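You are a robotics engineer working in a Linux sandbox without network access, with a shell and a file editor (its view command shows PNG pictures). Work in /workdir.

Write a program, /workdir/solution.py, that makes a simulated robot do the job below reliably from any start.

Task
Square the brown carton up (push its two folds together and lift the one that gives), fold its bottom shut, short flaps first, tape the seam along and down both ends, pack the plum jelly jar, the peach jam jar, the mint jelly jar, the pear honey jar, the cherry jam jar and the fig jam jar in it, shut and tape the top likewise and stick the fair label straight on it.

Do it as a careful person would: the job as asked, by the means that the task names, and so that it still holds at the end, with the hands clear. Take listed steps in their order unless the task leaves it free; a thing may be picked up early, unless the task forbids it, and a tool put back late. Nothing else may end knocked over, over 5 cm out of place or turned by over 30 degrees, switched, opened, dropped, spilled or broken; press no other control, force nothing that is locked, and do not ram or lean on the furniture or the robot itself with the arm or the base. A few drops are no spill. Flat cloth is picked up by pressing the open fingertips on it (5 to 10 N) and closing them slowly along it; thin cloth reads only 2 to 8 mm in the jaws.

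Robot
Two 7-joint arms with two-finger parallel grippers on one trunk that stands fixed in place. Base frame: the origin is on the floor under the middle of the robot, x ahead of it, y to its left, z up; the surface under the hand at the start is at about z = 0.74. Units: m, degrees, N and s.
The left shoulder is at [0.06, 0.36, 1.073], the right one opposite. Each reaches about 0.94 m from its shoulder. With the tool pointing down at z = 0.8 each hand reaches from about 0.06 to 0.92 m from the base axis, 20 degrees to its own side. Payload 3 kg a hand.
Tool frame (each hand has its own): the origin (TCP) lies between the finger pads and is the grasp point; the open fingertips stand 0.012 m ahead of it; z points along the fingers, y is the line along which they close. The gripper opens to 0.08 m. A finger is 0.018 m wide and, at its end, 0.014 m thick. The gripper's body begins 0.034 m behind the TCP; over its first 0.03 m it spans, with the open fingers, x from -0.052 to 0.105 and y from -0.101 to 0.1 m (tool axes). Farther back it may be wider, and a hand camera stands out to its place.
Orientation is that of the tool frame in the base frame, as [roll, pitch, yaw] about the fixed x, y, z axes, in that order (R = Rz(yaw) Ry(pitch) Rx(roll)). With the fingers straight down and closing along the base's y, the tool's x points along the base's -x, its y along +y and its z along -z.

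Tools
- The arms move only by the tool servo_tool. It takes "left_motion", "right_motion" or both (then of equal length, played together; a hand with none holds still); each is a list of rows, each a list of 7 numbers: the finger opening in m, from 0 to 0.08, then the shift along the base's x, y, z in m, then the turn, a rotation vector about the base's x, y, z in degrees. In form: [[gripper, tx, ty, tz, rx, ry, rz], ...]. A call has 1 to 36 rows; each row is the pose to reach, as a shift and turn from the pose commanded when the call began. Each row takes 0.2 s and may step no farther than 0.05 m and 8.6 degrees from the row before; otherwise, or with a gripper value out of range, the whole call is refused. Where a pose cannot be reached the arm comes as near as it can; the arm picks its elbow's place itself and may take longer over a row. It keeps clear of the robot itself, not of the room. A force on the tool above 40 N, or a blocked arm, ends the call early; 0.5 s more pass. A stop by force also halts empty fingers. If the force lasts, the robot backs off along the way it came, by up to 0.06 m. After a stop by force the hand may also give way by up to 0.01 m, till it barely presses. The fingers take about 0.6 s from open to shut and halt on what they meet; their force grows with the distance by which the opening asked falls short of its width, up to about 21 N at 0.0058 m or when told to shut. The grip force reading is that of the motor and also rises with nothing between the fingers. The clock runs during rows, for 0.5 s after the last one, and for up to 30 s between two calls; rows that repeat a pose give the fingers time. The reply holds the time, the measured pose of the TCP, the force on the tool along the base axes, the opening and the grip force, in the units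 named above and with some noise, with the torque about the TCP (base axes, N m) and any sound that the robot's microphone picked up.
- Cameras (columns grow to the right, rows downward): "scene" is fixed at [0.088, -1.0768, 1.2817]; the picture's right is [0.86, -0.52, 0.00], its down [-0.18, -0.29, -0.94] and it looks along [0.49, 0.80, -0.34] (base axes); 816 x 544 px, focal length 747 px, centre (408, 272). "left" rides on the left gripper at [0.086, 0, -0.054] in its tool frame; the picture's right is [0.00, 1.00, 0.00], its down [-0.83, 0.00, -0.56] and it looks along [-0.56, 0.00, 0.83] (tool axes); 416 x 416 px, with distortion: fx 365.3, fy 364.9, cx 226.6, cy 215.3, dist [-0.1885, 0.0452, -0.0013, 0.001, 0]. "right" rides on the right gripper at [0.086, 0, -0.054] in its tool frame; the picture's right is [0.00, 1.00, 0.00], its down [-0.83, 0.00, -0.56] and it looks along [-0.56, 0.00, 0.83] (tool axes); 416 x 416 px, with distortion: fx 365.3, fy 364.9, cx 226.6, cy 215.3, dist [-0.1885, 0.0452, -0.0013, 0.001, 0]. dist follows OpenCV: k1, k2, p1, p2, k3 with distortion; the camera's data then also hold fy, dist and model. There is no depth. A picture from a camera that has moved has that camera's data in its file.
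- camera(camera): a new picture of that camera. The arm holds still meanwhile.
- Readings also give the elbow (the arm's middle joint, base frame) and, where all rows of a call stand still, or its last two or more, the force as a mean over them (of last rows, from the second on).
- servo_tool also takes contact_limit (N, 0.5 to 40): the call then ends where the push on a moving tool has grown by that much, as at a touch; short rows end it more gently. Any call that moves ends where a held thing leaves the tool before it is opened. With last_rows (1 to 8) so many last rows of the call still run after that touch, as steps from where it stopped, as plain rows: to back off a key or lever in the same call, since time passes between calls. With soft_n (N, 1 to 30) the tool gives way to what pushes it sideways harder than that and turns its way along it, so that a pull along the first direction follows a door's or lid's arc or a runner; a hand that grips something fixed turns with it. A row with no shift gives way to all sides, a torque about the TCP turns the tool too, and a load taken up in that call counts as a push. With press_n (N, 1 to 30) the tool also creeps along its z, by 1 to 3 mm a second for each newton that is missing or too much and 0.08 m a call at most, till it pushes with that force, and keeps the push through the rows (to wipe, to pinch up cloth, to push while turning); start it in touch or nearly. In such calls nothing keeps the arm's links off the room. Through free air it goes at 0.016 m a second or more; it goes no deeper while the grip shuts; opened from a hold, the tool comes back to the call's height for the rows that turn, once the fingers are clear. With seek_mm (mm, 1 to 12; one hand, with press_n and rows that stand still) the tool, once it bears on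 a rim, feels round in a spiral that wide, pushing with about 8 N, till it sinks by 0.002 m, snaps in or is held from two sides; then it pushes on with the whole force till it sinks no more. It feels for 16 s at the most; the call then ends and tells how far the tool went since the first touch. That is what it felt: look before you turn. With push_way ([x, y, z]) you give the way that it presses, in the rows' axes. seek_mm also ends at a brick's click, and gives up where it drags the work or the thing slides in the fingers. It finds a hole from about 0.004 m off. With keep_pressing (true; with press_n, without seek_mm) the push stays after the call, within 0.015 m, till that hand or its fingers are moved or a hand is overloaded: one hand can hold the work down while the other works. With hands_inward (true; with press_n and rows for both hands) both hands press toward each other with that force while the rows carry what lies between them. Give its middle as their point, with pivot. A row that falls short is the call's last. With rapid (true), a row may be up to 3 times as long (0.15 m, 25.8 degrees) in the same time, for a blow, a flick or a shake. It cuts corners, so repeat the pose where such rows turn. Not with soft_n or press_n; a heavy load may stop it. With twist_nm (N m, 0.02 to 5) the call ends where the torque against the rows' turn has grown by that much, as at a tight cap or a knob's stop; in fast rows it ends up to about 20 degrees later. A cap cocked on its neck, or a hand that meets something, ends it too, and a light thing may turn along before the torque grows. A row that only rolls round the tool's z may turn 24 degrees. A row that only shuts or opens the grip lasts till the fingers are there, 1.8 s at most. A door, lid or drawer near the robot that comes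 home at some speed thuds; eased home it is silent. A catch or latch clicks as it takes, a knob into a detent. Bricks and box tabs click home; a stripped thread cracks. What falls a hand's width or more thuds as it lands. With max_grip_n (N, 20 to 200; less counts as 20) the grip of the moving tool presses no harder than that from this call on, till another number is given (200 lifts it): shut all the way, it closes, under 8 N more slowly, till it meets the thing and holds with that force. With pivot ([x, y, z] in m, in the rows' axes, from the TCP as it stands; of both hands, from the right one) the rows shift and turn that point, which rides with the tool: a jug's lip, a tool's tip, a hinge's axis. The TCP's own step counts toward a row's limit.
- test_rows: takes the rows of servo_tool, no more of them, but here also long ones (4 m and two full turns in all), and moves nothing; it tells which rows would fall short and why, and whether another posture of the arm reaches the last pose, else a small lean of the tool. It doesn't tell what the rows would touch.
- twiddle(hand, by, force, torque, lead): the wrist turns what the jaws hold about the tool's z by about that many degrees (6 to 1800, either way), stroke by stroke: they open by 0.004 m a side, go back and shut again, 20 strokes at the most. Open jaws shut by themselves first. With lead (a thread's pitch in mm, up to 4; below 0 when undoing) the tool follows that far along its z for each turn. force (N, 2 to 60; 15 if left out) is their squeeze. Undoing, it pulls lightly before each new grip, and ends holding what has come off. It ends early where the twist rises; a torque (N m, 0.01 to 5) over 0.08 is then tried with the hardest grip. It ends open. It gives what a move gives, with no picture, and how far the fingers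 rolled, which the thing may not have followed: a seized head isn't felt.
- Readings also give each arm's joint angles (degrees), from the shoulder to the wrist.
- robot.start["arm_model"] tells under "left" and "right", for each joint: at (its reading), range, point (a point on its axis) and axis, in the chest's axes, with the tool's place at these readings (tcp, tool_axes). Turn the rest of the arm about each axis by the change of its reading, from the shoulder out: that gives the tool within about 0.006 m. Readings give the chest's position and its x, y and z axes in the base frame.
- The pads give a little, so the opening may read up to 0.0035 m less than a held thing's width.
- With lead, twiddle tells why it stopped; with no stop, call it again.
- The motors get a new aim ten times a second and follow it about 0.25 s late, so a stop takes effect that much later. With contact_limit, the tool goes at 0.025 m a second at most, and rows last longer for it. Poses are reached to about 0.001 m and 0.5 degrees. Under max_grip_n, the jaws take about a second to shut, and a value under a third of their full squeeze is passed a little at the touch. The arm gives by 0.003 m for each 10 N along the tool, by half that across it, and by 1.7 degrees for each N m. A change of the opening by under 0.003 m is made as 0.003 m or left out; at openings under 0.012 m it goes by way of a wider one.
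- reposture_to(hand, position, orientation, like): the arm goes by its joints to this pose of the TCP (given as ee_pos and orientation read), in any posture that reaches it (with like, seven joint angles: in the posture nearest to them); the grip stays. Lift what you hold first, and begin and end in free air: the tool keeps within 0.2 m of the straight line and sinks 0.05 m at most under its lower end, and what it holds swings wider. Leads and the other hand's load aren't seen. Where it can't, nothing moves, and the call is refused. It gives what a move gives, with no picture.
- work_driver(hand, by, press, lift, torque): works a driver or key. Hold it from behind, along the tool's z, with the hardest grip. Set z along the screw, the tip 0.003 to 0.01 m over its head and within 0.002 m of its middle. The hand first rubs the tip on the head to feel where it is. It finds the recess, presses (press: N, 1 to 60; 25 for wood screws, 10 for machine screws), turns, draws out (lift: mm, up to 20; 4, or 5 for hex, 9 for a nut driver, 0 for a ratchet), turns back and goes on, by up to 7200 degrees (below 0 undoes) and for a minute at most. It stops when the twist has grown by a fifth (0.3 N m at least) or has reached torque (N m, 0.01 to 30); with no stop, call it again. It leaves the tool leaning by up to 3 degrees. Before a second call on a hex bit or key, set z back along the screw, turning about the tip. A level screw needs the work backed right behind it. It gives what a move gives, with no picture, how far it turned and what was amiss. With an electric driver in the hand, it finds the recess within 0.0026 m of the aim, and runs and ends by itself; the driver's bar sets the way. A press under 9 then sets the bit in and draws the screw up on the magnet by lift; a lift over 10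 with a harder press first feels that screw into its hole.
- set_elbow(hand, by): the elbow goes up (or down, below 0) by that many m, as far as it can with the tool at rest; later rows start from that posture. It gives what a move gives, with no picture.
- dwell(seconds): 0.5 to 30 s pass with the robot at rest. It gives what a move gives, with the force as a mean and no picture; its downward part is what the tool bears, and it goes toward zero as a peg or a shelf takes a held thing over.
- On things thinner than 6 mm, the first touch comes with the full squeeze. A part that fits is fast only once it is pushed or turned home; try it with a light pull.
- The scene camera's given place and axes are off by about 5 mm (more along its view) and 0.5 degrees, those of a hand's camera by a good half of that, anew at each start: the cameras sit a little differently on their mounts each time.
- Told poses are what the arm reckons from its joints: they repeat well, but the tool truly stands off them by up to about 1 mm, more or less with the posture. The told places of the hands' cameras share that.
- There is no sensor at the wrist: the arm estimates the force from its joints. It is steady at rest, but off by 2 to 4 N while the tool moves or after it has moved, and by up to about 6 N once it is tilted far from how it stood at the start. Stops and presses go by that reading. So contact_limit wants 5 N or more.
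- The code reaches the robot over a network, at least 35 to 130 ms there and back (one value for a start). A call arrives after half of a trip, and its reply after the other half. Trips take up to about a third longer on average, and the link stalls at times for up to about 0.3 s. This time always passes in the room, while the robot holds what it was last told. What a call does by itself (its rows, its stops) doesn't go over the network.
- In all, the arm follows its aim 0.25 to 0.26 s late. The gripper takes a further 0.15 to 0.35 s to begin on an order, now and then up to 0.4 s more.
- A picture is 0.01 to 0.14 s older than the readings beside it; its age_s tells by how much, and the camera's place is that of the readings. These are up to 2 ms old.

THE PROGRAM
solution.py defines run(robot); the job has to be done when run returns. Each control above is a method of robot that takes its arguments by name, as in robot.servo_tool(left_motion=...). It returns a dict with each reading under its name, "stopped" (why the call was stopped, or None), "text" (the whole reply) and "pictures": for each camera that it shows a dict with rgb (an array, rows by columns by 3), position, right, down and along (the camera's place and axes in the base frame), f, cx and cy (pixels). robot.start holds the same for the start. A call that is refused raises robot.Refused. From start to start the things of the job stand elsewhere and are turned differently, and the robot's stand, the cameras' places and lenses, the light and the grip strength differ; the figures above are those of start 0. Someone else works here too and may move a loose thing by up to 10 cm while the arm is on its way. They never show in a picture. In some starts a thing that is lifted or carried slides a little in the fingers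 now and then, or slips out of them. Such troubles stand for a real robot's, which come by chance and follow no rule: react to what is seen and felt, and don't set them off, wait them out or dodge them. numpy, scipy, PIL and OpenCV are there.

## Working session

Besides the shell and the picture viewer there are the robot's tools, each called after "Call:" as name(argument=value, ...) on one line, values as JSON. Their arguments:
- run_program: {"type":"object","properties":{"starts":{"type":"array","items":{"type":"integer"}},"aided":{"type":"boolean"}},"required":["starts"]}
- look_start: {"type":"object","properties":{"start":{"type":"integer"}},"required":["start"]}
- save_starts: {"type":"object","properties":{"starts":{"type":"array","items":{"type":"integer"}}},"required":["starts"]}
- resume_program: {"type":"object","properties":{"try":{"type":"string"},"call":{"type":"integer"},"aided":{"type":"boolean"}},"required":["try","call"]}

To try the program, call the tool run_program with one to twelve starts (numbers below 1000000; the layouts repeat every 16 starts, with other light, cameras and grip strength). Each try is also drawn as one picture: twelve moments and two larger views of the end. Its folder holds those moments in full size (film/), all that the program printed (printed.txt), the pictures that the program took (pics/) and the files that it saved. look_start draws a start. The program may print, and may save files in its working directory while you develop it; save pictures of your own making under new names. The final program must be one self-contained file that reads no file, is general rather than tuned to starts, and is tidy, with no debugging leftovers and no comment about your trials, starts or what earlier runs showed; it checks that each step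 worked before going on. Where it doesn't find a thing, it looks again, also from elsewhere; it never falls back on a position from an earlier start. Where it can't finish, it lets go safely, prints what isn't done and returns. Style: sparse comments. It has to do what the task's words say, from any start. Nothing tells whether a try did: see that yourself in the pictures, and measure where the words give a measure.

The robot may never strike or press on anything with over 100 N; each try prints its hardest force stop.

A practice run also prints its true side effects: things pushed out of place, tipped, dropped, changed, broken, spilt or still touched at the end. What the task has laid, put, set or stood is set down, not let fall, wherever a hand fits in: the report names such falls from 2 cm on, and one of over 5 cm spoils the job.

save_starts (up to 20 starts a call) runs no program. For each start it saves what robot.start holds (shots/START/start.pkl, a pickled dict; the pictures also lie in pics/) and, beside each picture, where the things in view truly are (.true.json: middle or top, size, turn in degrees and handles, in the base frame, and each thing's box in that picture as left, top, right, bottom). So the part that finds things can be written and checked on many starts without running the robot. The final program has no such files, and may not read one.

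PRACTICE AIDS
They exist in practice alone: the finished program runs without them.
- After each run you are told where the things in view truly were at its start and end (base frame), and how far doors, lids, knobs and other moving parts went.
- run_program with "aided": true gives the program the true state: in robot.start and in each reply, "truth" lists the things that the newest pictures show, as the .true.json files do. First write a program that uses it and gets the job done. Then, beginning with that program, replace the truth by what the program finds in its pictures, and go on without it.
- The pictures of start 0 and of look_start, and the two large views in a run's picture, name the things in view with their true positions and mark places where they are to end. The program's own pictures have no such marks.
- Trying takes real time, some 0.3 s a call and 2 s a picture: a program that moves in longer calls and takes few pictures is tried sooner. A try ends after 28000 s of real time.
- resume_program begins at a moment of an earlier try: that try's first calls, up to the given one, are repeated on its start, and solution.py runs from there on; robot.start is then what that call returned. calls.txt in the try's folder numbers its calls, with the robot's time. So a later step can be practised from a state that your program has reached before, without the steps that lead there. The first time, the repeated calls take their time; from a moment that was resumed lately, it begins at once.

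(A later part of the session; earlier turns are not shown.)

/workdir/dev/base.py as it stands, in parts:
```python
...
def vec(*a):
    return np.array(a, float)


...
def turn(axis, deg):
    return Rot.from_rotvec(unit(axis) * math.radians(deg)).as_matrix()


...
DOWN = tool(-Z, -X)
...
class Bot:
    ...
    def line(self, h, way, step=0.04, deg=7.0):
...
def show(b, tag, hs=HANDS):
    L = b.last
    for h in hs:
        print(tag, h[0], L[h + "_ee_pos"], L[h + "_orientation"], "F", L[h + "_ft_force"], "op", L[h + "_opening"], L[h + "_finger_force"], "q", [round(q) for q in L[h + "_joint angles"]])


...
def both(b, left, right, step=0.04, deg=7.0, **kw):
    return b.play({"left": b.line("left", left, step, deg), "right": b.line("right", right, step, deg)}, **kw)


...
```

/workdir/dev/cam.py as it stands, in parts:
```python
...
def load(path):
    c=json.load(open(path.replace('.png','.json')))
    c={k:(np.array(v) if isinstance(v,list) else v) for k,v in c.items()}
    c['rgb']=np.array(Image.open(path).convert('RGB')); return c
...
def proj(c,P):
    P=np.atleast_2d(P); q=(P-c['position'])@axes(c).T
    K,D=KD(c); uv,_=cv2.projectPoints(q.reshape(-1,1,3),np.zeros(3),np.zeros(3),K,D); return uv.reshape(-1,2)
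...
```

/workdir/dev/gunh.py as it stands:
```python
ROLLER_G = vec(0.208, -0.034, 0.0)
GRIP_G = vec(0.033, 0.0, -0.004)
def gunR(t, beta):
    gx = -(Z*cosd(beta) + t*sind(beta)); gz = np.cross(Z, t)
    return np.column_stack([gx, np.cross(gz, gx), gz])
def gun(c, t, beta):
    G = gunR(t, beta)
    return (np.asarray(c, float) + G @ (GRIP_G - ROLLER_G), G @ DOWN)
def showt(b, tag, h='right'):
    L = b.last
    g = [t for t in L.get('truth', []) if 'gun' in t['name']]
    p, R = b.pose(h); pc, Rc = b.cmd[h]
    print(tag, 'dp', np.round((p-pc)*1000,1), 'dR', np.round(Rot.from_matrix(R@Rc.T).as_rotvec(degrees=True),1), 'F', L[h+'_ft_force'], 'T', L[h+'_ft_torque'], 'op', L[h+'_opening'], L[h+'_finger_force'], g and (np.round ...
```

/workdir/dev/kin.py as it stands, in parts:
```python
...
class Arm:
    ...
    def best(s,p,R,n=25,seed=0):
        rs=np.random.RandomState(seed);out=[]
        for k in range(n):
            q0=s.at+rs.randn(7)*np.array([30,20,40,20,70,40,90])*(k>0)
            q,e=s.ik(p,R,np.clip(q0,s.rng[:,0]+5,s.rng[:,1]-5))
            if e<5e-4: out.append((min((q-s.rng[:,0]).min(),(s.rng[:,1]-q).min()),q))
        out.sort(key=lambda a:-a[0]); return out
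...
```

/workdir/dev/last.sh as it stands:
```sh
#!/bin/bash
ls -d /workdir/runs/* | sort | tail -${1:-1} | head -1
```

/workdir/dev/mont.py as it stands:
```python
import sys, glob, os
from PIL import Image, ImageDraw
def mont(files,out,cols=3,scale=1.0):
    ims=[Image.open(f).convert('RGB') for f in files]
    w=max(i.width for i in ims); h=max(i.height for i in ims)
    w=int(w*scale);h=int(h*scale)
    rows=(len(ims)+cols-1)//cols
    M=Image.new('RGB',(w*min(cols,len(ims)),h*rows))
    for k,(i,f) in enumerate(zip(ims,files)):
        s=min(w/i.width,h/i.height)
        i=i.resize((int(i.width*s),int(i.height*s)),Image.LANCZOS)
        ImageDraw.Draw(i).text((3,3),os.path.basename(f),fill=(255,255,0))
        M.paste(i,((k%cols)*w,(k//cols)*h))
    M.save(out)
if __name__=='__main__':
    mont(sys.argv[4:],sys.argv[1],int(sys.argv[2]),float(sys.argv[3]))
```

```bash
cd /workdir; d=$(dev/last.sh); cut -c1-200 $d/log.txt; python dev/mont.py v/m.png 4 0.9 $(ls $d/pics/*_left.png | tail -8)
```

```text
back near dp [0.3 0.2 0.5] dR [0.  0.  0.1] F [-1.8, -0.3, -8.4] T [0.25, -0.05, -0.22] op 0.022 29.0 (array([-0.0355,  0.018 , -0.0051]), -13.0, 90)
back down dp [ 1.1 -0.4  5.8] dR [0.1 0.  0.2] F [-2.9, -1.0, 3.6] T [0.4, 0.24, -0.29] op 0.022 28.5 (array([-0.0358,  0.0171, -0.0052]), 82.0, 90)
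back rolled dp [0.4 0.6 4.3] dR [0.5 0.3 0.3] F [-4.1, 1.8, 0.5] T [0.58, 0.17, -0.39] op 0.022 28.9 (array([-0.0351,  0.0174, -0.0049]), 115.0, 90)
back up dp [ 0.3 -0.3 -0.4] dR [-0.1  0.   0.1] F [-3.9, 1.3, -9.6] T [0.37, -0.27, -0.57] op 0.022 29.0 (array([-0.0356,  0.0179, -0.0054]), 161.0, 90)
b-35 near dp [ 1.1 -0.2  0.4] dR [ 0.  -0.   0.4] F [-3.9, 0.2, -6.2] T [0.09, -0.08, -0.37] op 0.022 28.6 (array([-0.0349,  0.017 , -0.0047]), 135.0, 90)
b-35 down dp [ 1.  -0.3  1.3] dR [0.6 0.4 0.4] F [-2.7, -1.0, -5.1] T [0.55, 0.07, -0.18] op 0.022 28.7 (array([-0.0358,  0.0173, -0.0053]), 135.0, 90)
b-35 rolled dp [0.1 0.3 1. ] dR [0.6 0.8 0.3] F [-1.5, -0.3, -1.4] T [0.78, 0.35, -0.27] op 0.022 29.0 (array([-0.0354,  0.0175, -0.0048]), 135.0, 90)
b-35 up dp [ 0.2 -0.5  0.6] dR [-0.3 -0.2  0.3] F [-2.2, 1.1, -7.9] T [0.21, -0.25, -0.32] op 0.022 29.0 (array([-0.0346,  0.0177, -0.0051]), 135.0, 90)
b+45 near dp [ 0.4 -0.5  0. ] dR [-0.1  0.3 -0.2] F [-2.6, 0.9, -7.3] T [0.38, 0.04, -0.38] op 0.022 29.7 (array([-0.0344,  0.0178, -0.0051]), -45.0, 90)
b+45 down dp [ 0.2 -0.   1.4] dR [-0.4 -0.  -0.2] F [-3.8, 0.5, -5.0] T [0.24, -0.14, -0.35] op 0.022 28.7 (array([-0.0346,  0.0171, -0.0046]), -45.0, 90)
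b+45 rolled dp [ 0.  -0.6  1.6] dR [-0.7 -0.2  0.2] F [-2.3, -0.8, -0.9] T [-0.1, -0.57, -0.28] op 0.022 29.5 (array([-0.0348,  0.0181, -0.005 ]), -45.0, 90)
b+45 up dp [-0.4 -0.4  0.5] dR [-0.   0.5 -0.3] F [-3.1, -0.2, -9.2] T [0.57, -0.05, -0.31] op 0.022 28.9 (array([-0.0345,  0.0173, -0.0046]), -45.0, 90)
   TEXT right hand out of reach, approached as far as the arm can: row 9 (row 9: joint 2, 5 at its end (1 is at the shoulder); short by 0.016 m and 6.0 degrees)
alongY near dp [-0.7 -0.4 -0.9] dR [ 0.1 -0.8  0.1] F [-1.9, 1.7, -6.7] T [0.12, -0.09, -0.24] op 0.022 29.3 (array([-0.0348,  0.0178, -0.0048]), -83.0, 91)
alongY down dp [ 0.5 -0.6  4.3] dR [0.2 0.  0.1] F [-3.0, 1.1, 2.3] T [0.15, 0.01, -0.16] op 0.022 29.1 (array([-0.035 ,  0.0176, -0.0045]), -88.0, 90)
alongY rolled dp [ 0.7 -2.2  6.8] dR [-0.4 -0.6 -0.2] F [-3.7, -1.6, 11.5] T [-0.17, 0.28, -0.07] op 0.022 28.8 (array([-0.0347,  0.0178, -0.005 ]), -86.0, 91)
   TEXT right hand out of reach, approached as far as the arm can: row 2 (row 2: joint 2, 5 at its end (1 is at the shoulder); short by 0.01 m and 1.0 degrees)
alongY up dp [0. 0. 0.] dR [0. 0. 0.] F [-1.1, -0.6, -3.1] T [0.13, -0.11, -0.03] op 0.022 29.6 (array([-0.0345,  0.017 , -0.0047]), -84.0, 91)
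```

View /workdir/v/m.png

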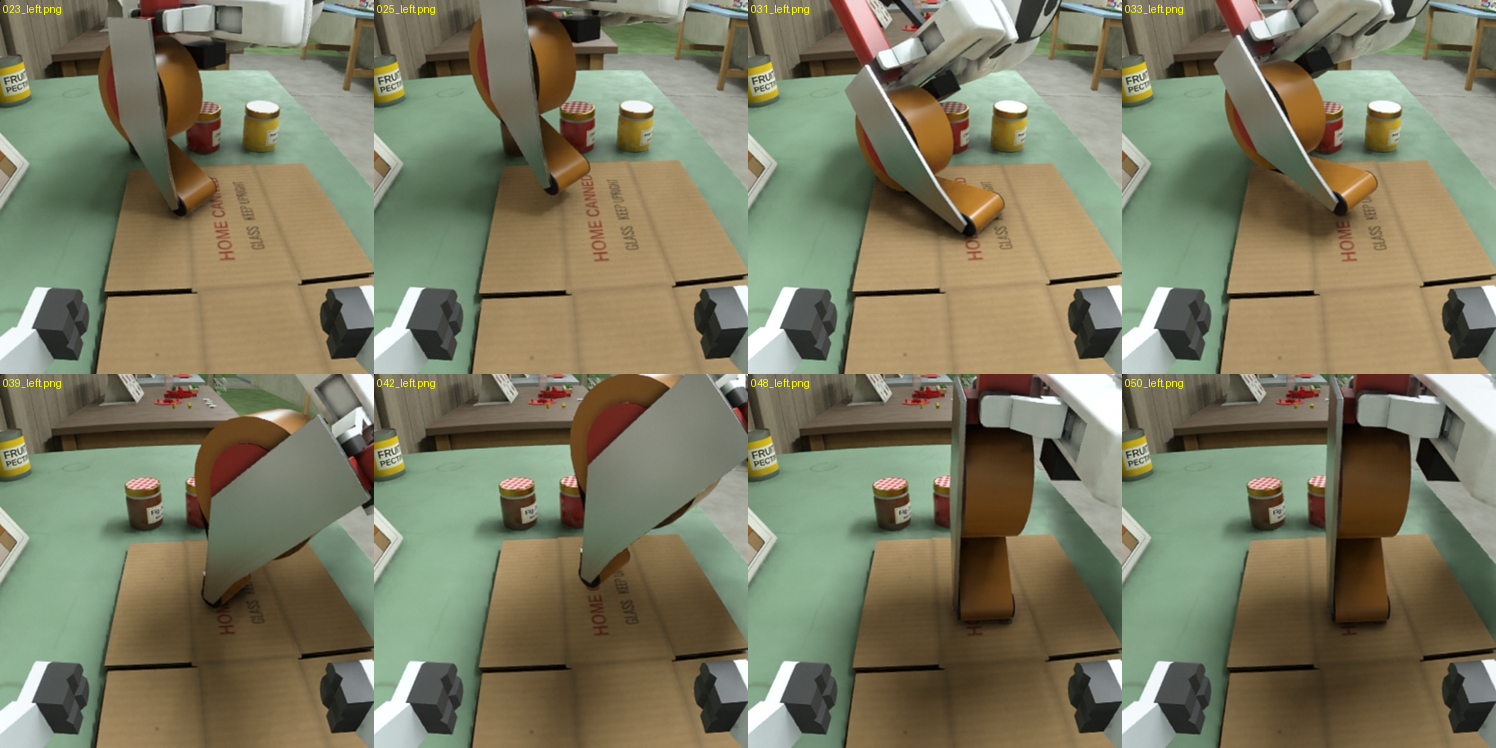

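```bash
cd /workdir
cat runs/010_start0/solution.py | sed -n '/^def run/,$p'; cut -c1-220 runs/010_start0/log.txt | grep -v "^ *TEXT" | tail -42
```

```text
def run(robot):
    b = Bot(robot)
    tr(b)
    RL,RR=hand(1,-6),hand(-1,-12)
    x=0.64
    EL=b.pose('left')[0]+b.pose('left')[1]@vec(0.009,0,0.012)
    ER=b.pose('right')[0]+b.pose('right')[1]@vec(0.009,0,0.012)
    print(EL,ER)
    def arc(a): return ER+0.145*vec(0,cosd(5.7)-cosd(a),sind(a)-sind(5.7))
    for a in (10,15,20):
        both(b,[at(EL,RL)],[at(arc(a),RR)],step=0.005); show(b,'a%d'%a); tr(b)
    b.go('right',at(arc(20)-0.01*Y,RR),step=0.005); robot.dwell(seconds=2); 
    b.go('right',at(arc(20)-0.01*Y,RR),step=0.005);tr(b)
    b.go('right',at(arc(20),RR),step=0.005);tr(b)
    for a,l in ((30,-20),(40,-25),(50,-30)):
        both(b,[at(EL+0.0002*(-l)*Z,hand(1,l))],[at(arc(a),RR)],step=0.008,deg=4); show(b,'a%d'%a); tr(b)
    b.go('right',at(arc(50)-0.015*Y,RR),step=0.005); tr(b)
    b.go('right',at(arc(50)-0.04*Y,RR),step=0.005); tr(b)
    truth(b)
    tr 16/20 ([0.641, -0.018, 0.742], -90.0, 0) bw:174 lbf:0 ltf:0 lw:6 rbf:-0 rtf:-0 rw:6
[0.6409 0.0866 0.7439] [ 0.6405 -0.2661  0.7583]
a10 l [0.6409, 0.0969, 0.7549] [-179.9, -5.9, -90.1] F [-1.2, 13.2, 4.3] op 0.0401 0.5 q [24, 43, 0, 106, 11, 28, 104]
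a10 r [0.6407, -0.2757, 0.7793] [-180.0, -11.8, 90.0] F [1.2, -12.6, -0.3] op 0.0401 0.5 q [8, 34, 0, 118, 26, 29, 75]
    tr 18/22 ([0.641, -0.018, 0.742], -90.0, 0) bw:170 lbf:0 ltf:0 lw:10 rbf:-0 rtf:-0 rw:10
a15 l [0.6409, 0.097, 0.7549] [-179.9, -5.9, -90.0] F [-0.7, 13.1, 4.0] op 0.0401 0.1 q [24, 43, 0, 106, 11, 28, 104]
a15 r [0.6406, -0.273, 0.7916] [-180.0, -11.8, 90.0] F [0.1, -11.8, -2.4] op 0.0399 0.0 q [8, 33, -1, 118, 25, 30, 76]
    tr 19/25 ([0.641, -0.018, 0.742], -90.0, 0) bw:165 lbf:0 ltf:0 lw:15 rbf:-0 rtf:-0 rw:15
a20 l [0.6408, 0.0974, 0.7548] [-179.9, -5.9, -90.0] F [-1.1, 14.0, 3.9] op 0.0401 0.2 q [24, 43, 0, 106, 11, 28, 104]
a20 r [0.6409, -0.269, 0.8042] [-180.0, -11.9, 90.0] F [-0.1, -12.4, -1.0] op 0.0399 0.1 q [9, 31, -1, 118, 25, 31, 77]
    tr 20/27 ([0.641, -0.018, 0.742], -90.0, 0) bw:160 lbf:0 ltf:0 lw:20 rbf:-0 rtf:-0 rw:20
    tr 25/37 ([0.641, -0.022, 0.744], -90.0, 1) bw:164 lbf:0 ltf:0 lw:16 rbf:-0 rtf:-0 rw:16
    tr 26/39 ([0.641, -0.019, 0.742], -90.0, 0) bw:159 lbf:0 ltf:0 lw:21 rbf:-0 rtf:-0 rw:21
a30 l [0.6407, 0.0989, 0.7549] [-179.8, -20.0, -90.1] F [-2.0, 11.8, 3.5] op 0.0401 0.0 q [8, 44, 15, 109, 22, 23, 88]
a30 r [0.6407, -0.2578, 0.8285] [180.0, -11.9, 90.1] F [0.9, -12.0, 2.9] op 0.0399 0.0 q [10, 28, -2, 119, 24, 33, 79]
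    tr 28/42 ([0.641, -0.018, 0.743], -90.0, 1) bw:148 lbf:0 ltf:0 lw:32 rbf:-0 rtf:-0 rw:32
a40 l [0.6406, 0.0996, 0.7551] [-179.9, -25.2, -89.8] F [0.0, 11.4, 2.5] op 0.0401 0.3 q [2, 45, 21, 110, 26, 22, 82]
a40 r [0.6408, -0.2423, 0.8499] [179.9, -12.0, 90.1] F [0.5, -9.5, 3.8] op 0.0399 0.0 q [12, 26, -2, 119, 22, 35, 82]
    tr 29/46 ([0.641, -0.018, 0.744], -90.0, 1) bw:137 lbf:0 ltf:0 lw:43 rbf:-0 rtf:-0 rw:43
a50 l [0.6408, 0.0998, 0.7553] [-180.0, -30.2, -89.9] F [-0.8, 11.1, 4.3] op 0.0401 0.4 q [-4, 47, 26, 110, 30, 22, 76]
a50 r [0.6408, -0.2236, 0.8681] [179.9, -12.1, 90.2] F [-0.5, -8.3, 4.7] op 0.0399 0.0 q [14, 24, -2, 118, 22, 37, 84]
    tr 30/49 ([0.641, -0.019, 0.745], -90.0, 2) bw:126 lbf:0 ltf:0 lw:54 rbf:-0 rtf:-0 rw:54
    tr 32/52 ([0.641, -0.022, 0.747], -90.0, 1) bw:131 lbf:0 ltf:0 lw:49 rbf:-0 rtf:-0 rw:49
    tr 34/54 ([0.64, -0.025, 0.742], -90.0, 0) bw:165 lbf:0 ltf:0 lw:15 rbf:-0 rtf:-0 rw:15
    TR ([0.64, -0.025, 0.742], -90.0, 0) {'bw': 165.4, 'lbf': 0.0, 'ltf': 0.0, 'lw': 14.6, 'rbf': -0.0, 'rtf': -0.0, 'rw': 14.6}
```

```bash
cd /workdir; cat > dev/e1.py <<'EOF'
import json
def run(robot):
    b = Bot(robot)
    T={}
    def shot(h):
        r=robot.camera(camera=h)
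        for t in r.get('truth',[]): T[t['name']]=t
    for t in robot.start['truth']: T[t['name']]=t
    Rl=turn(X,-12)@DOWN; Rr=turn(X,12)@DOWN
    both(b,[(vec(0.60,0.17,1.16),DOWN)],[(vec(0.60,-0.22,1.16),DOWN)]); show(b,'s1'); shot('left'); shot('right')
    both(b,[(vec(0.60,0.42,1.16),DOWN)],[(vec(0.60,-0.55,1.16),DOWN)]); show(b,'s2'); shot('left'); shot('right'); shot('scene')
    json.dump(T,open('truth.json','w'))
EOF
cat dev/base.py dev/e1.py > solution.py
```

```text
(no output)
```

Call:
run_program(starts=[0,1,2,3,4,5,6,7,8,9], aided=true)

```text
start 0: the program ran to its end; ended at 5 s after 7 calls; force stops 0; side effects: none; picture: runs/014_start0/film.png
truly, at the start (base frame, m): brown carton middle [0.719, 0.002, 0.742], turned -93.0 degrees; plum jelly jar middle [0.672, 0.185, 0.772], turned -42.0 degrees; brown carton inside top [0.679, 0.004, 0.816], turned -93.0 degrees; peach jam jar middle [0.768, 0.168, 0.772], turned -33.0 degrees; mint jelly jar middle [0.875, 0.124, 0.772], turned -79.0 degrees; pear honey jar middle [0.666, -0.368, 0.772], turned -82.0 degrees; cherry jam jar middle [0.765, -0.307, 0.772], turned -82.0 degrees; fig jam jar middle [0.758, -0.384, 0.772], turned -98.0 degrees; fair label middle [0.89, 0.277, 0.815], turned -66.0 degrees; brown carton right bottom flap middle [0.632, -0.171, 0.744], turned to -0.0 degrees (shut 90.0, open 0.0); brown carton back bottom flap middle [0.63, -0.139, 0.751], turned to 0.0 degrees (shut 90.0, open 0.0); brown carton left bottom flap middle [0.642, 0.039, 0.748], turned to 0.0 degrees (shut 90.0, open 0.0); brown carton right wall middle [0.711, -0.175, 0.744], turned to 2.0 degrees (shut 90.0, open 0.0); brown carton left wall middle [0.72, 0.035,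 0.748], turned to 2.0 degrees (shut 90.0, open 0.0); brown carton back wall middle [0.712, -0.142, 0.751], turned to 178.0 degrees (shut 90.0, open 0.0); label feeder middle [0.92, 0.29, 0.777], turned -66.0 degrees
truly, at the end (base frame, m): brown carton middle [0.719, 0.002, 0.742], turned -93.0 degrees; plum jelly jar middle [0.672, 0.185, 0.772], turned -42.0 degrees; brown carton inside top [0.679, 0.004, 0.816], turned -93.0 degrees; peach jam jar middle [0.768, 0.168, 0.772], turned -33.0 degrees; mint jelly jar middle [0.875, 0.124, 0.772], turned -79.0 degrees; pear honey jar middle [0.666, -0.368, 0.772], turned -82.0 degrees; cherry jam jar middle [0.765, -0.307, 0.772], turned -82.0 degrees; fig jam jar middle [0.758, -0.384, 0.772], turned -98.0 degrees; fair label middle [0.89, 0.277, 0.815], turned -66.0 degrees; red tape gun middle [0.729, -0.516, 0.769], turned -7.0 degrees
truly, parts that move: brown carton right bottom flap turns from 90 (shut) to 0 (open) degrees: -0 at the start, -0 to -0 on the way, -0 at the end; brown carton back bottom flap turns from 90 (shut) to 0 (open) degrees: 0 at the start, 0 to 0 on the way, 0 at the end; brown carton left bottom flap turns from 90 (shut) to 0 (open) degrees: 0 at the start, 0 to 0 on the way, 0 at the end; brown carton right wall turns from 90 (shut) to 0 (open) degrees: 2 at the start, 2 to 2 on the way, 2 at the end; brown carton left wall turns from 90 (shut) to 0 (open) degrees: 2 at the start, 2 to 2 on the way, 2 at the end; brown carton back wall turns from 90 (shut) to 0 (open) degrees: 178 at the start, 178 to 178 on the way, 178 at the end

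start 1: the program ran to its end; ended at 4 s after 7 calls; force stops 0; side effects: none; picture: runs/014_start1/film.png
truly, at the start (base frame, m): brown carton middle [0.713, -0.047, 0.742], turned -100.0 degrees; plum jelly jar middle [0.63, 0.163, 0.772], turned -56.0 degrees; brown carton inside top [0.674, -0.041, 0.816], turned -100.0 degrees; peach jam jar middle [0.731, 0.166, 0.772], turned -32.0 degrees; mint jelly jar middle [0.911, 0.106, 0.772], turned -48.0 degrees; pear honey jar middle [0.666, -0.329, 0.772], turned -147.0 degrees; cherry jam jar middle [0.75, -0.342, 0.772], turned -90.0 degrees; fig jam jar middle [0.853, -0.341, 0.772], turned -105.0 degrees; fair label middle [0.645, 0.315, 0.815], turned -107.0 degrees; brown carton right bottom flap middle [0.605, -0.209, 0.744], turned to -0.0 degrees (shut 90.0, open 0.0); brown carton back bottom flap middle [0.607, -0.176, 0.751], turned to 0.0 degrees (shut 90.0, open 0.0); brown carton back wall middle [0.688, -0.19, 0.751], turned to 178.0 degrees (shut 90.0, open 0.0); label feeder middle [0.677, 0.305, 0.777], turned -107.0 degrees; brown carton back top flap middle [0.769, -0.204, 0.751], turned to 0.0 degrees (shut 90.0, open 0.0); brown carton front bottom flap middle [0.631, -0.033, 0.742], turned to 0.0 degrees (shut 90.0, open 0.0); red tape gun middle [0.831, -0.499, 0.769], turned -15.0 degrees
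truly, at the end (base frame, m): brown carton middle [0.713, -0.047, 0.742], turned -100.0 degrees; plum jelly jar middle [0.63, 0.163, 0.772], turned -56.0 degrees; brown carton inside top [0.674, -0.041, 0.816], turned -100.0 degrees; peach jam jar middle [0.731, 0.166, 0.772], turned -32.0 degrees; mint jelly jar middle [0.911, 0.106, 0.772], turned -48.0 degrees; pear honey jar middle [0.666, -0.329, 0.772], turned -147.0 degrees; cherry jam jar middle [0.75, -0.342, 0.772], turned -90.0 degrees; fig jam jar middle [0.853, -0.341, 0.772], turned -105.0 degrees; fair label middle [0.645, 0.315, 0.815], turned -107.0 degrees; label feeder middle [0.677, 0.305, 0.777], turned -107.0 degrees
truly, parts that move: brown carton right bottom flap turns from 90 (shut) to 0 (open) degrees: -0 at the start, -0 to -0 on the way, -0 at the end; brown carton back bottom flap turns from 90 (shut) to 0 (open) degrees: 0 at the start, 0 to 0 on the way, 0 at the end; brown carton back wall turns from 90 (shut) to 0 (open) degrees: 178 at the start, 178 to 178 on the way, 178 at the end; brown carton back top flap turns from 90 (shut) to 0 (open) degrees: 0 at the start, 0 to 0 on the way, 0 at the end; brown carton front bottom flap turns from 90 (shut) to 0 (open) degrees: 0 at the start, 0 to 0 on the way, 0 at the end; brown carton left bottom flap turns from 90 (shut) to 0 (open) degrees: 0 at the start, 0 to 0 on the way, 0 at the end

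start 2: the program ran to its end; ended at 4 s after 7 calls; force stops 0; side effects: none; picture: runs/014_start2/film.png
truly, at the start (base frame, m): brown carton middle [0.685, -0.031, 0.742], turned -81.0 degrees; plum jelly jar middle [0.648, 0.153, 0.772], turned -34.0 degrees; brown carton inside top [0.646, -0.037, 0.816], turned -81.0 degrees; peach jam jar middle [0.764, 0.15, 0.772], turned -50.0 degrees; mint jelly jar middle [0.853, 0.153, 0.772], turned -96.0 degrees; pear honey jar middle [0.644, -0.349, 0.772], turned -134.0 degrees; cherry jam jar middle [0.747, -0.308, 0.772], turned -104.0 degrees; fig jam jar middle [0.859, -0.342, 0.772], turned -105.0 degrees; fair label middle [0.7, 0.273, 0.815], turned -69.0 degrees; brown carton back bottom flap middle [0.626, -0.187, 0.751], turned to 0.0 degrees (shut 90.0, open 0.0); brown carton right bottom flap middle [0.635, -0.218, 0.744], turned to -0.0 degrees (shut 90.0, open 0.0); brown carton back wall middle [0.708, -0.174, 0.751], turned to 178.0 degrees (shut 90.0, open 0.0); label feeder middle [0.731, 0.285, 0.777], turned -69.0 degrees; brown carton front bottom flap middle [0.604, -0.044, 0.742], turned to 0.0 degrees (shut 90.0, open 0.0); brown carton back top flap middle [0.79, -0.161, 0.751], turned to 0.0 degrees (shut 90.0, open 0.0); brown carton left bottom flap middle [0.603, -0.011, 0.748], turned to 0.0 degrees (shut 90.0, open 0.0)
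truly, at the end (base frame, m): brown carton middle [0.685, -0.031, 0.742], turned -81.0 degrees; plum jelly jar middle [0.648, 0.153, 0.772], turned -34.0 degrees; brown carton inside top [0.646, -0.037, 0.816], turned -81.0 degrees; peach jam jar middle [0.764, 0.15, 0.772], turned -50.0 degrees; mint jelly jar middle [0.853, 0.153, 0.772], turned -96.0 degrees; pear honey jar middle [0.644, -0.349, 0.772], turned -134.0 degrees; cherry jam jar middle [0.747, -0.308, 0.772], turned -104.0 degrees; fig jam jar middle [0.859, -0.342, 0.772], turned -105.0 degrees; fair label middle [0.7, 0.273, 0.815], turned -69.0 degrees; label feeder middle [0.731, 0.285, 0.777], turned -69.0 degrees
truly, parts that move: brown carton back bottom flap turns from 90 (shut) to 0 (open) degrees: 0 at the start, 0 to 0 on the way, 0 at the end; brown carton right bottom flap turns from 90 (shut) to 0 (open) degrees: -0 at the start, -0 to -0 on the way, -0 at the end; brown carton back wall turns from 90 (shut) to 0 (open) degrees: 178 at the start, 178 to 178 on the way, 178 at the end; brown carton front bottom flap turns from 90 (shut) to 0 (open) degrees: 0 at the start, 0 to 0 on the way, 0 at the end; brown carton back top flap turns from 90 (shut) to 0 (open) degrees: 0 at the start, 0 to 0 on the way, 0 at the end; brown carton left bottom flap turns from 90 (shut) to 0 (open) degrees: 0 at the start, 0 to 0 on the way, 0 at the end

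start 3: the program ran to its end; ended at 6 s after 7 calls; force stops 0; side effects: none; picture: runs/014_start3/film.png
truly, at the start (base frame, m): brown carton middle [0.739, -0.021, 0.742], turned -103.0 degrees; plum jelly jar middle [0.649, 0.18, 0.772], turned -40.0 degrees; brown carton inside top [0.701, -0.012, 0.816], turned -103.0 degrees; peach jam jar middle [0.764, 0.143, 0.772], turned -53.0 degrees; mint jelly jar middle [0.873, 0.166, 0.772], turned -63.0 degrees; pear honey jar middle [0.631, -0.362, 0.772], turned -118.0 degrees; cherry jam jar middle [0.754, -0.315, 0.772], turned -97.0 degrees; fig jam jar middle [0.876, -0.304, 0.772], turned -99.0 degrees; fair label middle [0.773, 0.3, 0.815], turned -62.0 degrees; brown carton right bottom flap middle [0.622, -0.176, 0.744], turned to -0.0 degrees (shut 90.0, open 0.0); brown carton back bottom flap middle [0.626, -0.143, 0.751], turned to 0.0 degrees (shut 90.0, open 0.0); brown carton right wall middle [0.699, -0.194, 0.744], turned to 2.0 degrees (shut 90.0, open 0.0); brown carton back wall middle [0.706, -0.162, 0.751], turned to 178.0 degrees (shut 90.0, open 0.0); brown carton left bottom flap middle [0.67, 0.028, 0.748], turned to 0.0 degrees (shut 90.0, open 0.0); brown carton front bottom flap middle [0.659, -0.002, 0.742], turned to 0.0 degrees (shut 90.0, open 0.0); brown carton back top flap middle [0.787, -0.181, 0.751], turned to 0.0 degrees (shut 90.0, open 0.0)
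truly, at the end (base frame, m): brown carton middle [0.739, -0.021, 0.742], turned -103.0 degrees; plum jelly jar middle [0.649, 0.18, 0.772], turned -40.0 degrees; brown carton inside top [0.701, -0.012, 0.816], turned -103.0 degrees; peach jam jar middle [0.764, 0.143, 0.772], turned -53.0 degrees; mint jelly jar middle [0.873, 0.166, 0.772], turned -63.0 degrees; pear honey jar middle [0.631, -0.362, 0.772], turned -118.0 degrees; cherry jam jar middle [0.754, -0.315, 0.772], turned -97.0 degrees; fig jam jar middle [0.876, -0.304, 0.772], turned -99.0 degrees; fair label middle [0.773, 0.3, 0.815], turned -62.0 degrees; label feeder middle [0.802, 0.315, 0.777], turned -62.0 degrees
truly, parts that move: brown carton right bottom flap turns from 90 (shut) to 0 (open) degrees: -0 at the start, -0 to -0 on the way, -0 at the end; brown carton back bottom flap turns from 90 (shut) to 0 (open) degrees: 0 at the start, 0 to 0 on the way, 0 at the end; brown carton right wall turns from 90 (shut) to 0 (open) degrees: 2 at the start, 2 to 2 on the way, 2 at the end; brown carton back wall turns from 90 (shut) to 0 (open) degrees: 178 at the start, 178 to 178 on the way, 178 at the end; brown carton left bottom flap turns from 90 (shut) to 0 (open) degrees: 0 at the start, 0 to 0 on the way, 0 at the end; brown carton front bottom flap turns from 90 (shut) to 0 (open) degrees: 0 at the start, 0 to 0 on the way, 0 at the end; brown carton back top flap turns from 90 (shut) to 0 (open) degrees: 0 at the start, 0 to 0 on the way, 0 at the end

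start 4: the program ran to its end; ended at 5 s after 7 calls; force stops 0; side effects: none; picture: runs/014_start4/film.png
truly, at the start (base frame, m): brown carton middle [0.756, -0.048, 0.742], turned -83.0 degrees; plum jelly jar middle [0.643, 0.13, 0.772], turned -72.0 degrees; brown carton inside top [0.717, -0.053, 0.816], turned -83.0 degrees; peach jam jar middle [0.735, 0.136, 0.772], turned -49.0 degrees; mint jelly jar middle [0.846, 0.131, 0.772], turned -64.0 degrees; pear honey jar middle [0.632, -0.333, 0.772], turned -85.0 degrees; cherry jam jar middle [0.734, -0.339, 0.772], turned -129.0 degrees; fig jam jar middle [0.84, -0.372, 0.772], turned -98.0 degrees; fair label middle [0.774, 0.278, 0.815], turned -71.0 degrees; brown carton back bottom flap middle [0.692, -0.202, 0.751], turned to 0.0 degrees (shut 90.0, open 0.0); brown carton right bottom flap middle [0.7, -0.234, 0.744], turned to -0.0 degrees (shut 90.0, open 0.0); brown carton front bottom flap middle [0.674, -0.058, 0.742], turned to 0.0 degrees (shut 90.0, open 0.0); brown carton back wall middle [0.774, -0.191, 0.751], turned to 178.0 degrees (shut 90.0, open 0.0); brown carton left bottom flap middle [0.674, -0.025, 0.748], turned to 0.0 degrees (shut 90.0, open 0.0); brown carton left wall middle [0.752, -0.015, 0.748], turned to 2.0 degrees (shut 90.0, open 0.0); label feeder middle [0.805, 0.289, 0.777], turned -71.0 degrees
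truly, at the end (base frame, m): brown carton middle [0.756, -0.048, 0.742], turned -83.0 degrees; plum jelly jar middle [0.643, 0.13, 0.772], turned -72.0 degrees; brown carton inside top [0.717, -0.053, 0.816], turned -83.0 degrees; peach jam jar middle [0.735, 0.136, 0.772], turned -49.0 degrees; mint jelly jar middle [0.846, 0.131, 0.772], turned -64.0 degrees; pear honey jar middle [0.632, -0.333, 0.772], turned -85.0 degrees; cherry jam jar middle [0.734, -0.339, 0.772], turned -129.0 degrees; fig jam jar middle [0.84, -0.372, 0.772], turned -98.0 degrees; fair label middle [0.774, 0.278, 0.815], turned -71.0 degrees; red tape gun middle [0.758, -0.495, 0.769], turned 0.0 degrees
truly, parts that move: brown carton back bottom flap turns from 90 (shut) to 0 (open) degrees: 0 at the start, 0 to 0 on the way, 0 at the end; brown carton right bottom flap turns from 90 (shut) to 0 (open) degrees: -0 at the start, -0 to -0 on the way, -0 at the end; brown carton front bottom flap turns from 90 (shut) to 0 (open) degrees: 0 at the start, 0 to 0 on the way, 0 at the end; brown carton back wall turns from 90 (shut) to 0 (open) degrees: 178 at the start, 178 to 178 on the way, 178 at the end; brown carton left bottom flap turns from 90 (shut) to 0 (open) degrees: 0 at the start, 0 to 0 on the way, 0 at the end; brown carton left wall turns from 90 (shut) to 0 (open) degrees: 2 at the start, 2 to 2 on the way, 2 at the end

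start 5: the program ran to its end; ended at 5 s after 7 calls; force stops 0; side effects: none; picture: runs/014_start5/film.png
truly, at the start (base frame, m): brown carton middle [0.68, -0.084, 0.742], turned -64.0 degrees; plum jelly jar middle [0.613, 0.165, 0.772], turned -62.0 degrees; brown carton inside top [0.645, -0.101, 0.816], turned -64.0 degrees; peach jam jar middle [0.698, 0.151, 0.772], turned -18.0 degrees; mint jelly jar middle [0.903, 0.121, 0.772], turned -97.0 degrees; pear honey jar middle [0.609, -0.306, 0.772], turned -130.0 degrees; cherry jam jar middle [0.739, -0.365, 0.772], turned -91.0 degrees; fig jam jar middle [0.857, -0.365, 0.772], turned -139.0 degrees; fair label middle [0.878, 0.289, 0.815], turned -111.0 degrees; brown carton left top flap middle [0.737, -0.02, 0.748], turned to 0.0 degrees (shut 90.0, open 0.0); brown carton left wall middle [0.666, -0.054, 0.748], turned to 2.0 degrees (shut 90.0, open 0.0); brown carton front bottom flap middle [0.606, -0.119, 0.742], turned to 0.0 degrees (shut 90.0, open 0.0); brown carton left bottom flap middle [0.595, -0.088, 0.748], turned to 0.0 degrees (shut 90.0, open 0.0); brown carton back bottom flap middle [0.669, -0.25, 0.751], turned to 0.0 degrees (shut 90.0, open 0.0); brown carton front top flap middle [0.755, -0.048, 0.742], turned to 0.0 degrees (shut 90.0, open 0.0); label feeder middle [0.909, 0.277, 0.777], turned -111.0 degrees
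truly, at the end (base frame, m): brown carton middle [0.68, -0.084, 0.742], turned -64.0 degrees; plum jelly jar middle [0.613, 0.165, 0.772], turned -62.0 degrees; brown carton inside top [0.645, -0.101, 0.816], turned -64.0 degrees; peach jam jar middle [0.698, 0.151, 0.772], turned -18.0 degrees; mint jelly jar middle [0.903, 0.121, 0.772], turned -97.0 degrees; pear honey jar middle [0.609, -0.306, 0.772], turned -130.0 degrees; cherry jam jar middle [0.739, -0.365, 0.772], turned -91.0 degrees; fig jam jar middle [0.857, -0.365, 0.772], turned -139.0 degrees; fair label middle [0.878, 0.289, 0.815], turned -111.0 degrees
truly, parts that move: brown carton left top flap turns from 90 (shut) to 0 (open) degrees: 0 at the start, 0 to 0 on the way, 0 at the end; brown carton left wall turns from 90 (shut) to 0 (open) degrees: 2 at the start, 2 to 2 on the way, 2 at the end; brown carton front bottom flap turns from 90 (shut) to 0 (open) degrees: 0 at the start, 0 to 0 on the way, 0 at the end; brown carton left bottom flap turns from 90 (shut) to 0 (open) degrees: 0 at the start, 0 to 0 on the way, 0 at the end; brown carton back bottom flap turns from 90 (shut) to 0 (open) degrees: 0 at the start, 0 to 0 on the way, 0 at the end; brown carton front top flap turns from 90 (shut) to 0 (open) degrees: 0 at the start, 0 to 0 on the way, 0 at the end; brown carton back wall turns from 90 (shut) to 0 (open) degrees: 178 at the start, 178 to 178 on the way, 178 at the end

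start 6: the program ran to its end; ended at 5 s after 7 calls; force stops 0; side effects: none; picture: runs/014_start6/film.png
truly, at the start (base frame, m): brown carton middle [0.735, -0.014, 0.742], turned -110.0 degrees; plum jelly jar middle [0.658, 0.165, 0.772], turned -35.0 degrees; brown carton inside top [0.698, -0.001, 0.816], turned -110.0 degrees; peach jam jar middle [0.758, 0.156, 0.772], turned -46.0 degrees; mint jelly jar middle [0.859, 0.127, 0.772], turned -89.0 degrees; pear honey jar middle [0.667, -0.365, 0.772], turned -140.0 degrees; cherry jam jar middle [0.748, -0.32, 0.772], turned -87.0 degrees; fig jam jar middle [0.861, -0.343, 0.772], turned -101.0 degrees; fair label middle [0.795, 0.29, 0.815], turned -72.0 degrees; label feeder middle [0.827, 0.3, 0.777], turned -72.0 degrees; brown carton left bottom flap middle [0.673, 0.043, 0.748], turned to 0.0 degrees (shut 90.0, open 0.0); brown carton front bottom flap middle [0.658, 0.014, 0.742], turned to 0.0 degrees (shut 90.0, open 0.0); brown carton right bottom flap middle [0.6, -0.154, 0.744], turned to -0.0 degrees (shut 90.0, open 0.0); brown carton back bottom flap middle [0.608, -0.122, 0.751], turned to 0.0 degrees (shut 90.0, open 0.0); brown carton left wall middle [0.747, 0.016, 0.748], turned to 2.0 degrees (shut 90.0, open 0.0); brown carton right wall middle [0.674, -0.181, 0.744], turned to 2.0 degrees (shut 90.0, open 0.0)
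truly, at the end (base frame, m): brown carton middle [0.735, -0.014, 0.742], turned -110.0 degrees; plum jelly jar middle [0.658, 0.165, 0.772], turned -35.0 degrees; brown carton inside top [0.698, -0.001, 0.816], turned -110.0 degrees; peach jam jar middle [0.758, 0.156, 0.772], turned -46.0 degrees; mint jelly jar middle [0.859, 0.127, 0.772], turned -89.0 degrees; pear honey jar middle [0.667, -0.365, 0.772], turned -140.0 degrees; cherry jam jar middle [0.748, -0.32, 0.772], turned -87.0 degrees; fig jam jar middle [0.861, -0.343, 0.772], turned -101.0 degrees; fair label middle [0.795, 0.29, 0.815], turned -72.0 degrees
truly, parts that move: brown carton left bottom flap turns from 90 (shut) to 0 (open) degrees: 0 at the start, 0 to 0 on the way, 0 at the end; brown carton front bottom flap turns from 90 (shut) to 0 (open) degrees: 0 at the start, 0 to 0 on the way, 0 at the end; brown carton right bottom flap turns from 90 (shut) to 0 (open) degrees: -0 at the start, -0 to -0 on the way, -0 at the end; brown carton back bottom flap turns from 90 (shut) to 0 (open) degrees: 0 at the start, 0 to 0 on the way, 0 at the end; brown carton left wall turns from 90 (shut) to 0 (open) degrees: 2 at the start, 2 to 2 on the way, 2 at the end; brown carton right wall turns from 90 (shut) to 0 (open) degrees: 2 at the start, 2 to 2 on the way, 2 at the end; brown carton back wall turns from 90 (shut) to 0 (open) degrees: 178 at the start, 178 to 178 on the way, 178 at the end; brown carton back top flap turns from 90 (shut) to 0 (open) degrees: 0 at the start, 0 to 0 on the way, 0 at the end

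start 7: the program ran to its end; ended at 5 s after 7 calls; force stops 0; side effects: none; picture: runs/014_start7/film.png
truly, at the start (base frame, m): brown carton middle [0.726, -0.035, 0.742], turned -90.0 degrees; plum jelly jar middle [0.649, 0.132, 0.772], turned -65.0 degrees; brown carton inside top [0.686, -0.035, 0.816], turned -90.0 degrees; peach jam jar middle [0.741, 0.133, 0.772], turned -45.0 degrees; mint jelly jar middle [0.841, 0.149, 0.772], turned -67.0 degrees; pear honey jar middle [0.606, -0.353, 0.772], turned -117.0 degrees; cherry jam jar middle [0.748, -0.326, 0.772], turned -94.0 degrees; fig jam jar middle [0.886, -0.322, 0.772], turned -131.0 degrees; fair label middle [0.809, 0.292, 0.815], turned -66.0 degrees; brown carton back bottom flap middle [0.643, -0.18, 0.751], turned to 0.0 degrees (shut 90.0, open 0.0); brown carton right bottom flap middle [0.647, -0.213, 0.744], turned to -0.0 degrees (shut 90.0, open 0.0); brown carton right wall middle [0.725, -0.213, 0.744], turned to 2.0 degrees (shut 90.0, open 0.0); brown carton back wall middle [0.726, -0.18, 0.751], turned to 178.0 degrees (shut 90.0, open 0.0); label feeder middle [0.839, 0.305, 0.777], turned -66.0 degrees; brown carton right top flap middle [0.804, -0.213, 0.744], turned to -0.0 degrees (shut 90.0, open 0.0); brown carton back top flap middle [0.808, -0.18, 0.751], turned to 0.0 degrees (shut 90.0, open 0.0)
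truly, at the end (base frame, m): brown carton middle [0.726, -0.035, 0.742], turned -90.0 degrees; plum jelly jar middle [0.649, 0.132, 0.772], turned -65.0 degrees; brown carton inside top [0.686, -0.035, 0.816], turned -90.0 degrees; peach jam jar middle [0.741, 0.133, 0.772], turned -45.0 degrees; mint jelly jar middle [0.841, 0.149, 0.772], turned -67.0 degrees; pear honey jar middle [0.606, -0.353, 0.772], turned -117.0 degrees; cherry jam jar middle [0.748, -0.326, 0.772], turned -94.0 degrees; fig jam jar middle [0.886, -0.322, 0.772], turned -131.0 degrees; fair label middle [0.809, 0.292, 0.815], turned -66.0 degrees
truly, parts that move: brown carton back bottom flap turns from 90 (shut) to 0 (open) degrees: 0 at the start, 0 to 0 on the way, 0 at the end; brown carton right bottom flap turns from 90 (shut) to 0 (open) degrees: -0 at the start, -0 to -0 on the way, -0 at the end; brown carton right wall turns from 90 (shut) to 0 (open) degrees: 2 at the start, 2 to 2 on the way, 2 at the end; brown carton back wall turns from 90 (shut) to 0 (open) degrees: 178 at the start, 178 to 178 on the way, 178 at the end; brown carton right top flap turns from 90 (shut) to 0 (open) degrees: -0 at the start, -0 to -0 on the way, -0 at the end; brown carton back top flap turns from 90 (shut) to 0 (open) degrees: 0 at the start, 0 to 0 on the way, 0 at the end; brown carton left bottom flap turns from 90 (shut) to 0 (open) degrees: 0 at the start, 0 to 0 on the way, 0 at the end

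start 8: the program ran to its end; ended at 4 s after 7 calls; force stops 0; side effects: none; picture: runs/014_start8/film.png
truly, at the start (base frame, m): brown carton middle [0.712, -0.067, 0.742], turned -79.0 degrees; plum jelly jar middle [0.632, 0.163, 0.772], turned -55.0 degrees; brown carton inside top [0.673, -0.074, 0.816], turned -79.0 degrees; peach jam jar middle [0.744, 0.149, 0.772], turned -56.0 degrees; mint jelly jar middle [0.852, 0.137, 0.772], turned -85.0 degrees; pear honey jar middle [0.656, -0.355, 0.772], turned -138.0 degrees; cherry jam jar middle [0.755, -0.353, 0.772], turned -88.0 degrees; fig jam jar middle [0.898, -0.348, 0.772], turned -107.0 degrees; fair label middle [0.762, 0.269, 0.815], turned -70.0 degrees; brown carton back bottom flap middle [0.658, -0.225, 0.751], turned to 0.0 degrees (shut 90.0, open 0.0); brown carton front bottom flap middle [0.631, -0.082, 0.742], turned to 0.0 degrees (shut 90.0, open 0.0); brown carton right bottom flap middle [0.668, -0.256, 0.744], turned to -0.0 degrees (shut 90.0, open 0.0); brown carton left bottom flap middle [0.628, -0.05, 0.748], turned to 0.0 degrees (shut 90.0, open 0.0); brown carton back wall middle [0.739, -0.209, 0.751], turned to 178.0 degrees (shut 90.0, open 0.0); brown carton left wall middle [0.705, -0.035, 0.748], turned to 2.0 degrees (shut 90.0, open 0.0); label feeder middle [0.793, 0.281, 0.777], turned -70.0 degrees
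truly, at the end (base frame, m): brown carton middle [0.712, -0.067, 0.742], turned -79.0 degrees; plum jelly jar middle [0.632, 0.163, 0.772], turned -55.0 degrees; brown carton inside top [0.673, -0.074, 0.816], turned -79.0 degrees; peach jam jar middle [0.744, 0.149, 0.772], turned -56.0 degrees; mint jelly jar middle [0.852, 0.137, 0.772], turned -85.0 degrees; pear honey jar middle [0.656, -0.355, 0.772], turned -138.0 degrees; cherry jam jar middle [0.755, -0.353, 0.772], turned -88.0 degrees; fig jam jar middle [0.898, -0.348, 0.772], turned -107.0 degrees; fair label middle [0.762, 0.269, 0.815], turned -70.0 degrees; red tape gun middle [0.749, -0.523, 0.769], turned -16.0 degrees
truly, parts that move: brown carton back bottom flap turns from 90 (shut) to 0 (open) degrees: 0 at the start, 0 to 0 on the way, 0 at the end; brown carton front bottom flap turns from 90 (shut) to 0 (open) degrees: 0 at the start, 0 to 0 on the way, 0 at the end; brown carton right bottom flap turns from 90 (shut) to 0 (open) degrees: -0 at the start, -0 to -0 on the way, -0 at the end; brown carton left bottom flap turns from 90 (shut) to 0 (open) degrees: 0 at the start, 0 to 0 on the way, 0 at the end; brown carton back wall turns from 90 (shut) to 0 (open) degrees: 178 at the start, 178 to 178 on the way, 178 at the end; brown carton left wall turns from 90 (shut) to 0 (open) degrees: 2 at the start, 2 to 2 on the way, 2 at the end

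start 9: the program ran to its end; ended at 4 s after 7 calls; force stops 0; side effects: none; picture: runs/014_start9/film.png
truly, at the start (base frame, m): brown carton middle [0.75, -0.028, 0.742], turned -90.0 degrees; plum jelly jar middle [0.68, 0.143, 0.772], turned -65.0 degrees; brown carton inside top [0.71, -0.028, 0.816], turned -90.0 degrees; peach jam jar middle [0.766, 0.143, 0.772], turned -52.0 degrees; mint jelly jar middle [0.852, 0.143, 0.772], turned -74.0 degrees; pear honey jar middle [0.68, -0.343, 0.772], turned -120.0 degrees; cherry jam jar middle [0.766, -0.343, 0.772], turned -102.0 degrees; fig jam jar middle [0.852, -0.343, 0.772], turned -115.0 degrees; fair label middle [0.778, 0.27, 0.815], turned -90.0 degrees; brown carton right bottom flap middle [0.671, -0.205, 0.744], turned to -0.0 degrees (shut 90.0, open 0.0); brown carton back bottom flap middle [0.667, -0.173, 0.751], turned to 0.0 degrees (shut 90.0, open 0.0); brown carton left bottom flap middle [0.671, 0.005, 0.748], turned to 0.0 degrees (shut 90.0, open 0.0); brown carton back wall middle [0.75, -0.173, 0.751], turned to 178.0 degrees (shut 90.0, open 0.0); brown carton front bottom flap middle [0.667, -0.028, 0.742], turned to 0.0 degrees (shut 90.0, open 0.0); brown carton left wall middle [0.75, 0.005, 0.748], turned to 2.0 degrees (shut 90.0, open 0.0); label feeder middle [0.811, 0.27, 0.777], turned -90.0 degrees
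truly, at the end (base frame, m): brown carton middle [0.75, -0.028, 0.742], turned -90.0 degrees; plum jelly jar middle [0.68, 0.143, 0.772], turned -65.0 degrees; brown carton inside top [0.71, -0.028, 0.816], turned -90.0 degrees; peach jam jar middle [0.766, 0.143, 0.772], turned -52.0 degrees; mint jelly jar middle [0.852, 0.143, 0.772], turned -74.0 degrees; pear honey jar middle [0.68, -0.343, 0.772], turned -120.0 degrees; cherry jam jar middle [0.766, -0.343, 0.772], turned -102.0 degrees; fig jam jar middle [0.852, -0.343, 0.772], turned -115.0 degrees; fair label middle [0.778, 0.27, 0.815], turned -90.0 degrees; red tape gun middle [0.768, -0.475, 0.769], turned 0.0 degrees
truly, parts that move: brown carton right bottom flap turns from 90 (shut) to 0 (open) degrees: -0 at the start, -0 to -0 on the way, -0 at the end; brown carton back bottom flap turns from 90 (shut) to 0 (open) degrees: 0 at the start, 0 to 0 on the way, 0 at the end; brown carton left bottom flap turns from 90 (shut) to 0 (open) degrees: 0 at the start, 0 to 0 on the way, 0 at the end; brown carton back wall turns from 90 (shut) to 0 (open) degrees: 178 at the start, 178 to 178 on the way, 178 at the end; brown carton front bottom flap turns from 90 (shut) to 0 (open) degrees: 0 at the start, 0 to 0 on the way, 0 at the end; brown carton left wall turns from 90 (shut) to 0 (open) degrees: 2 at the start, 2 to 2 on the way, 2 at the end
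```

```bash
cd /workdir; cat > /tmp/o.py <<'EOF'
import sys,glob; sys.path.insert(0,'/workdir/dev')
from cam import *
ims=[]
for s in range(10):
    fs=[f for f in sorted(glob.glob(f'/workdir/runs/014_start{s}/pics/*.png')) if 'scene' not in f and '000_' not in f]
    ys=np.arange(0.9,-1.0,-0.0025); xs=np.arange(1.15,0.48,-0.0025)
    Yg,Xg=np.meshgrid(ys,xs); P=np.stack([Xg,Yg,np.full_like(Xg,0.74)],-1)
    out=np.zeros(P.shape,np.uint8); best=np.full(Xg.shape,1e9)
    for f in fs:
        c=load(f); uv=proj(c,P.reshape(-1,3)).reshape(*Xg.shape,2).astype(np.float32)
        im=cv2.remap(c['rgb'],uv[...,0],uv[...,1],cv2.INTER_LINEAR)
        d=np.abs(Yg-c['position'][1]); ok=(uv[...,0]>0)&(uv[...,0]<415)&(uv[...,1]>0)&(uv[...,1]<415)&(d<0.45)
        m=ok&(d<best); out[m]=im[m]; best[m]=d[m]
    for y in np.arange(-0.8,0.81,0.2):
        u=int((0.9-y)/0.0025); cv2.line(out,(u,0),(u,8),(255,255,0),1); cv2.putText(out,f'{y:.1f}',(u-10,20),0,0.35,(255,255,0),1)
    for x in (0.6,0.7,0.8,0.9,1.0):
        v=int((1.15-x)/0.0025); cv2.line(out,(0,v),(60,v),(255,255,0),1); cv2.putText(out,f'{x:.1f}',(2,v-2),0,0.35,(255,255,0),1)
    ims.append(out)
Image.fromarray(np.vstack([np.hstack(ims[i:i+2]) for i in range(0,10,2)])).save('/workdir/v/m.png')
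EOF
python /tmp/o.py
```

```text
(no output)
```

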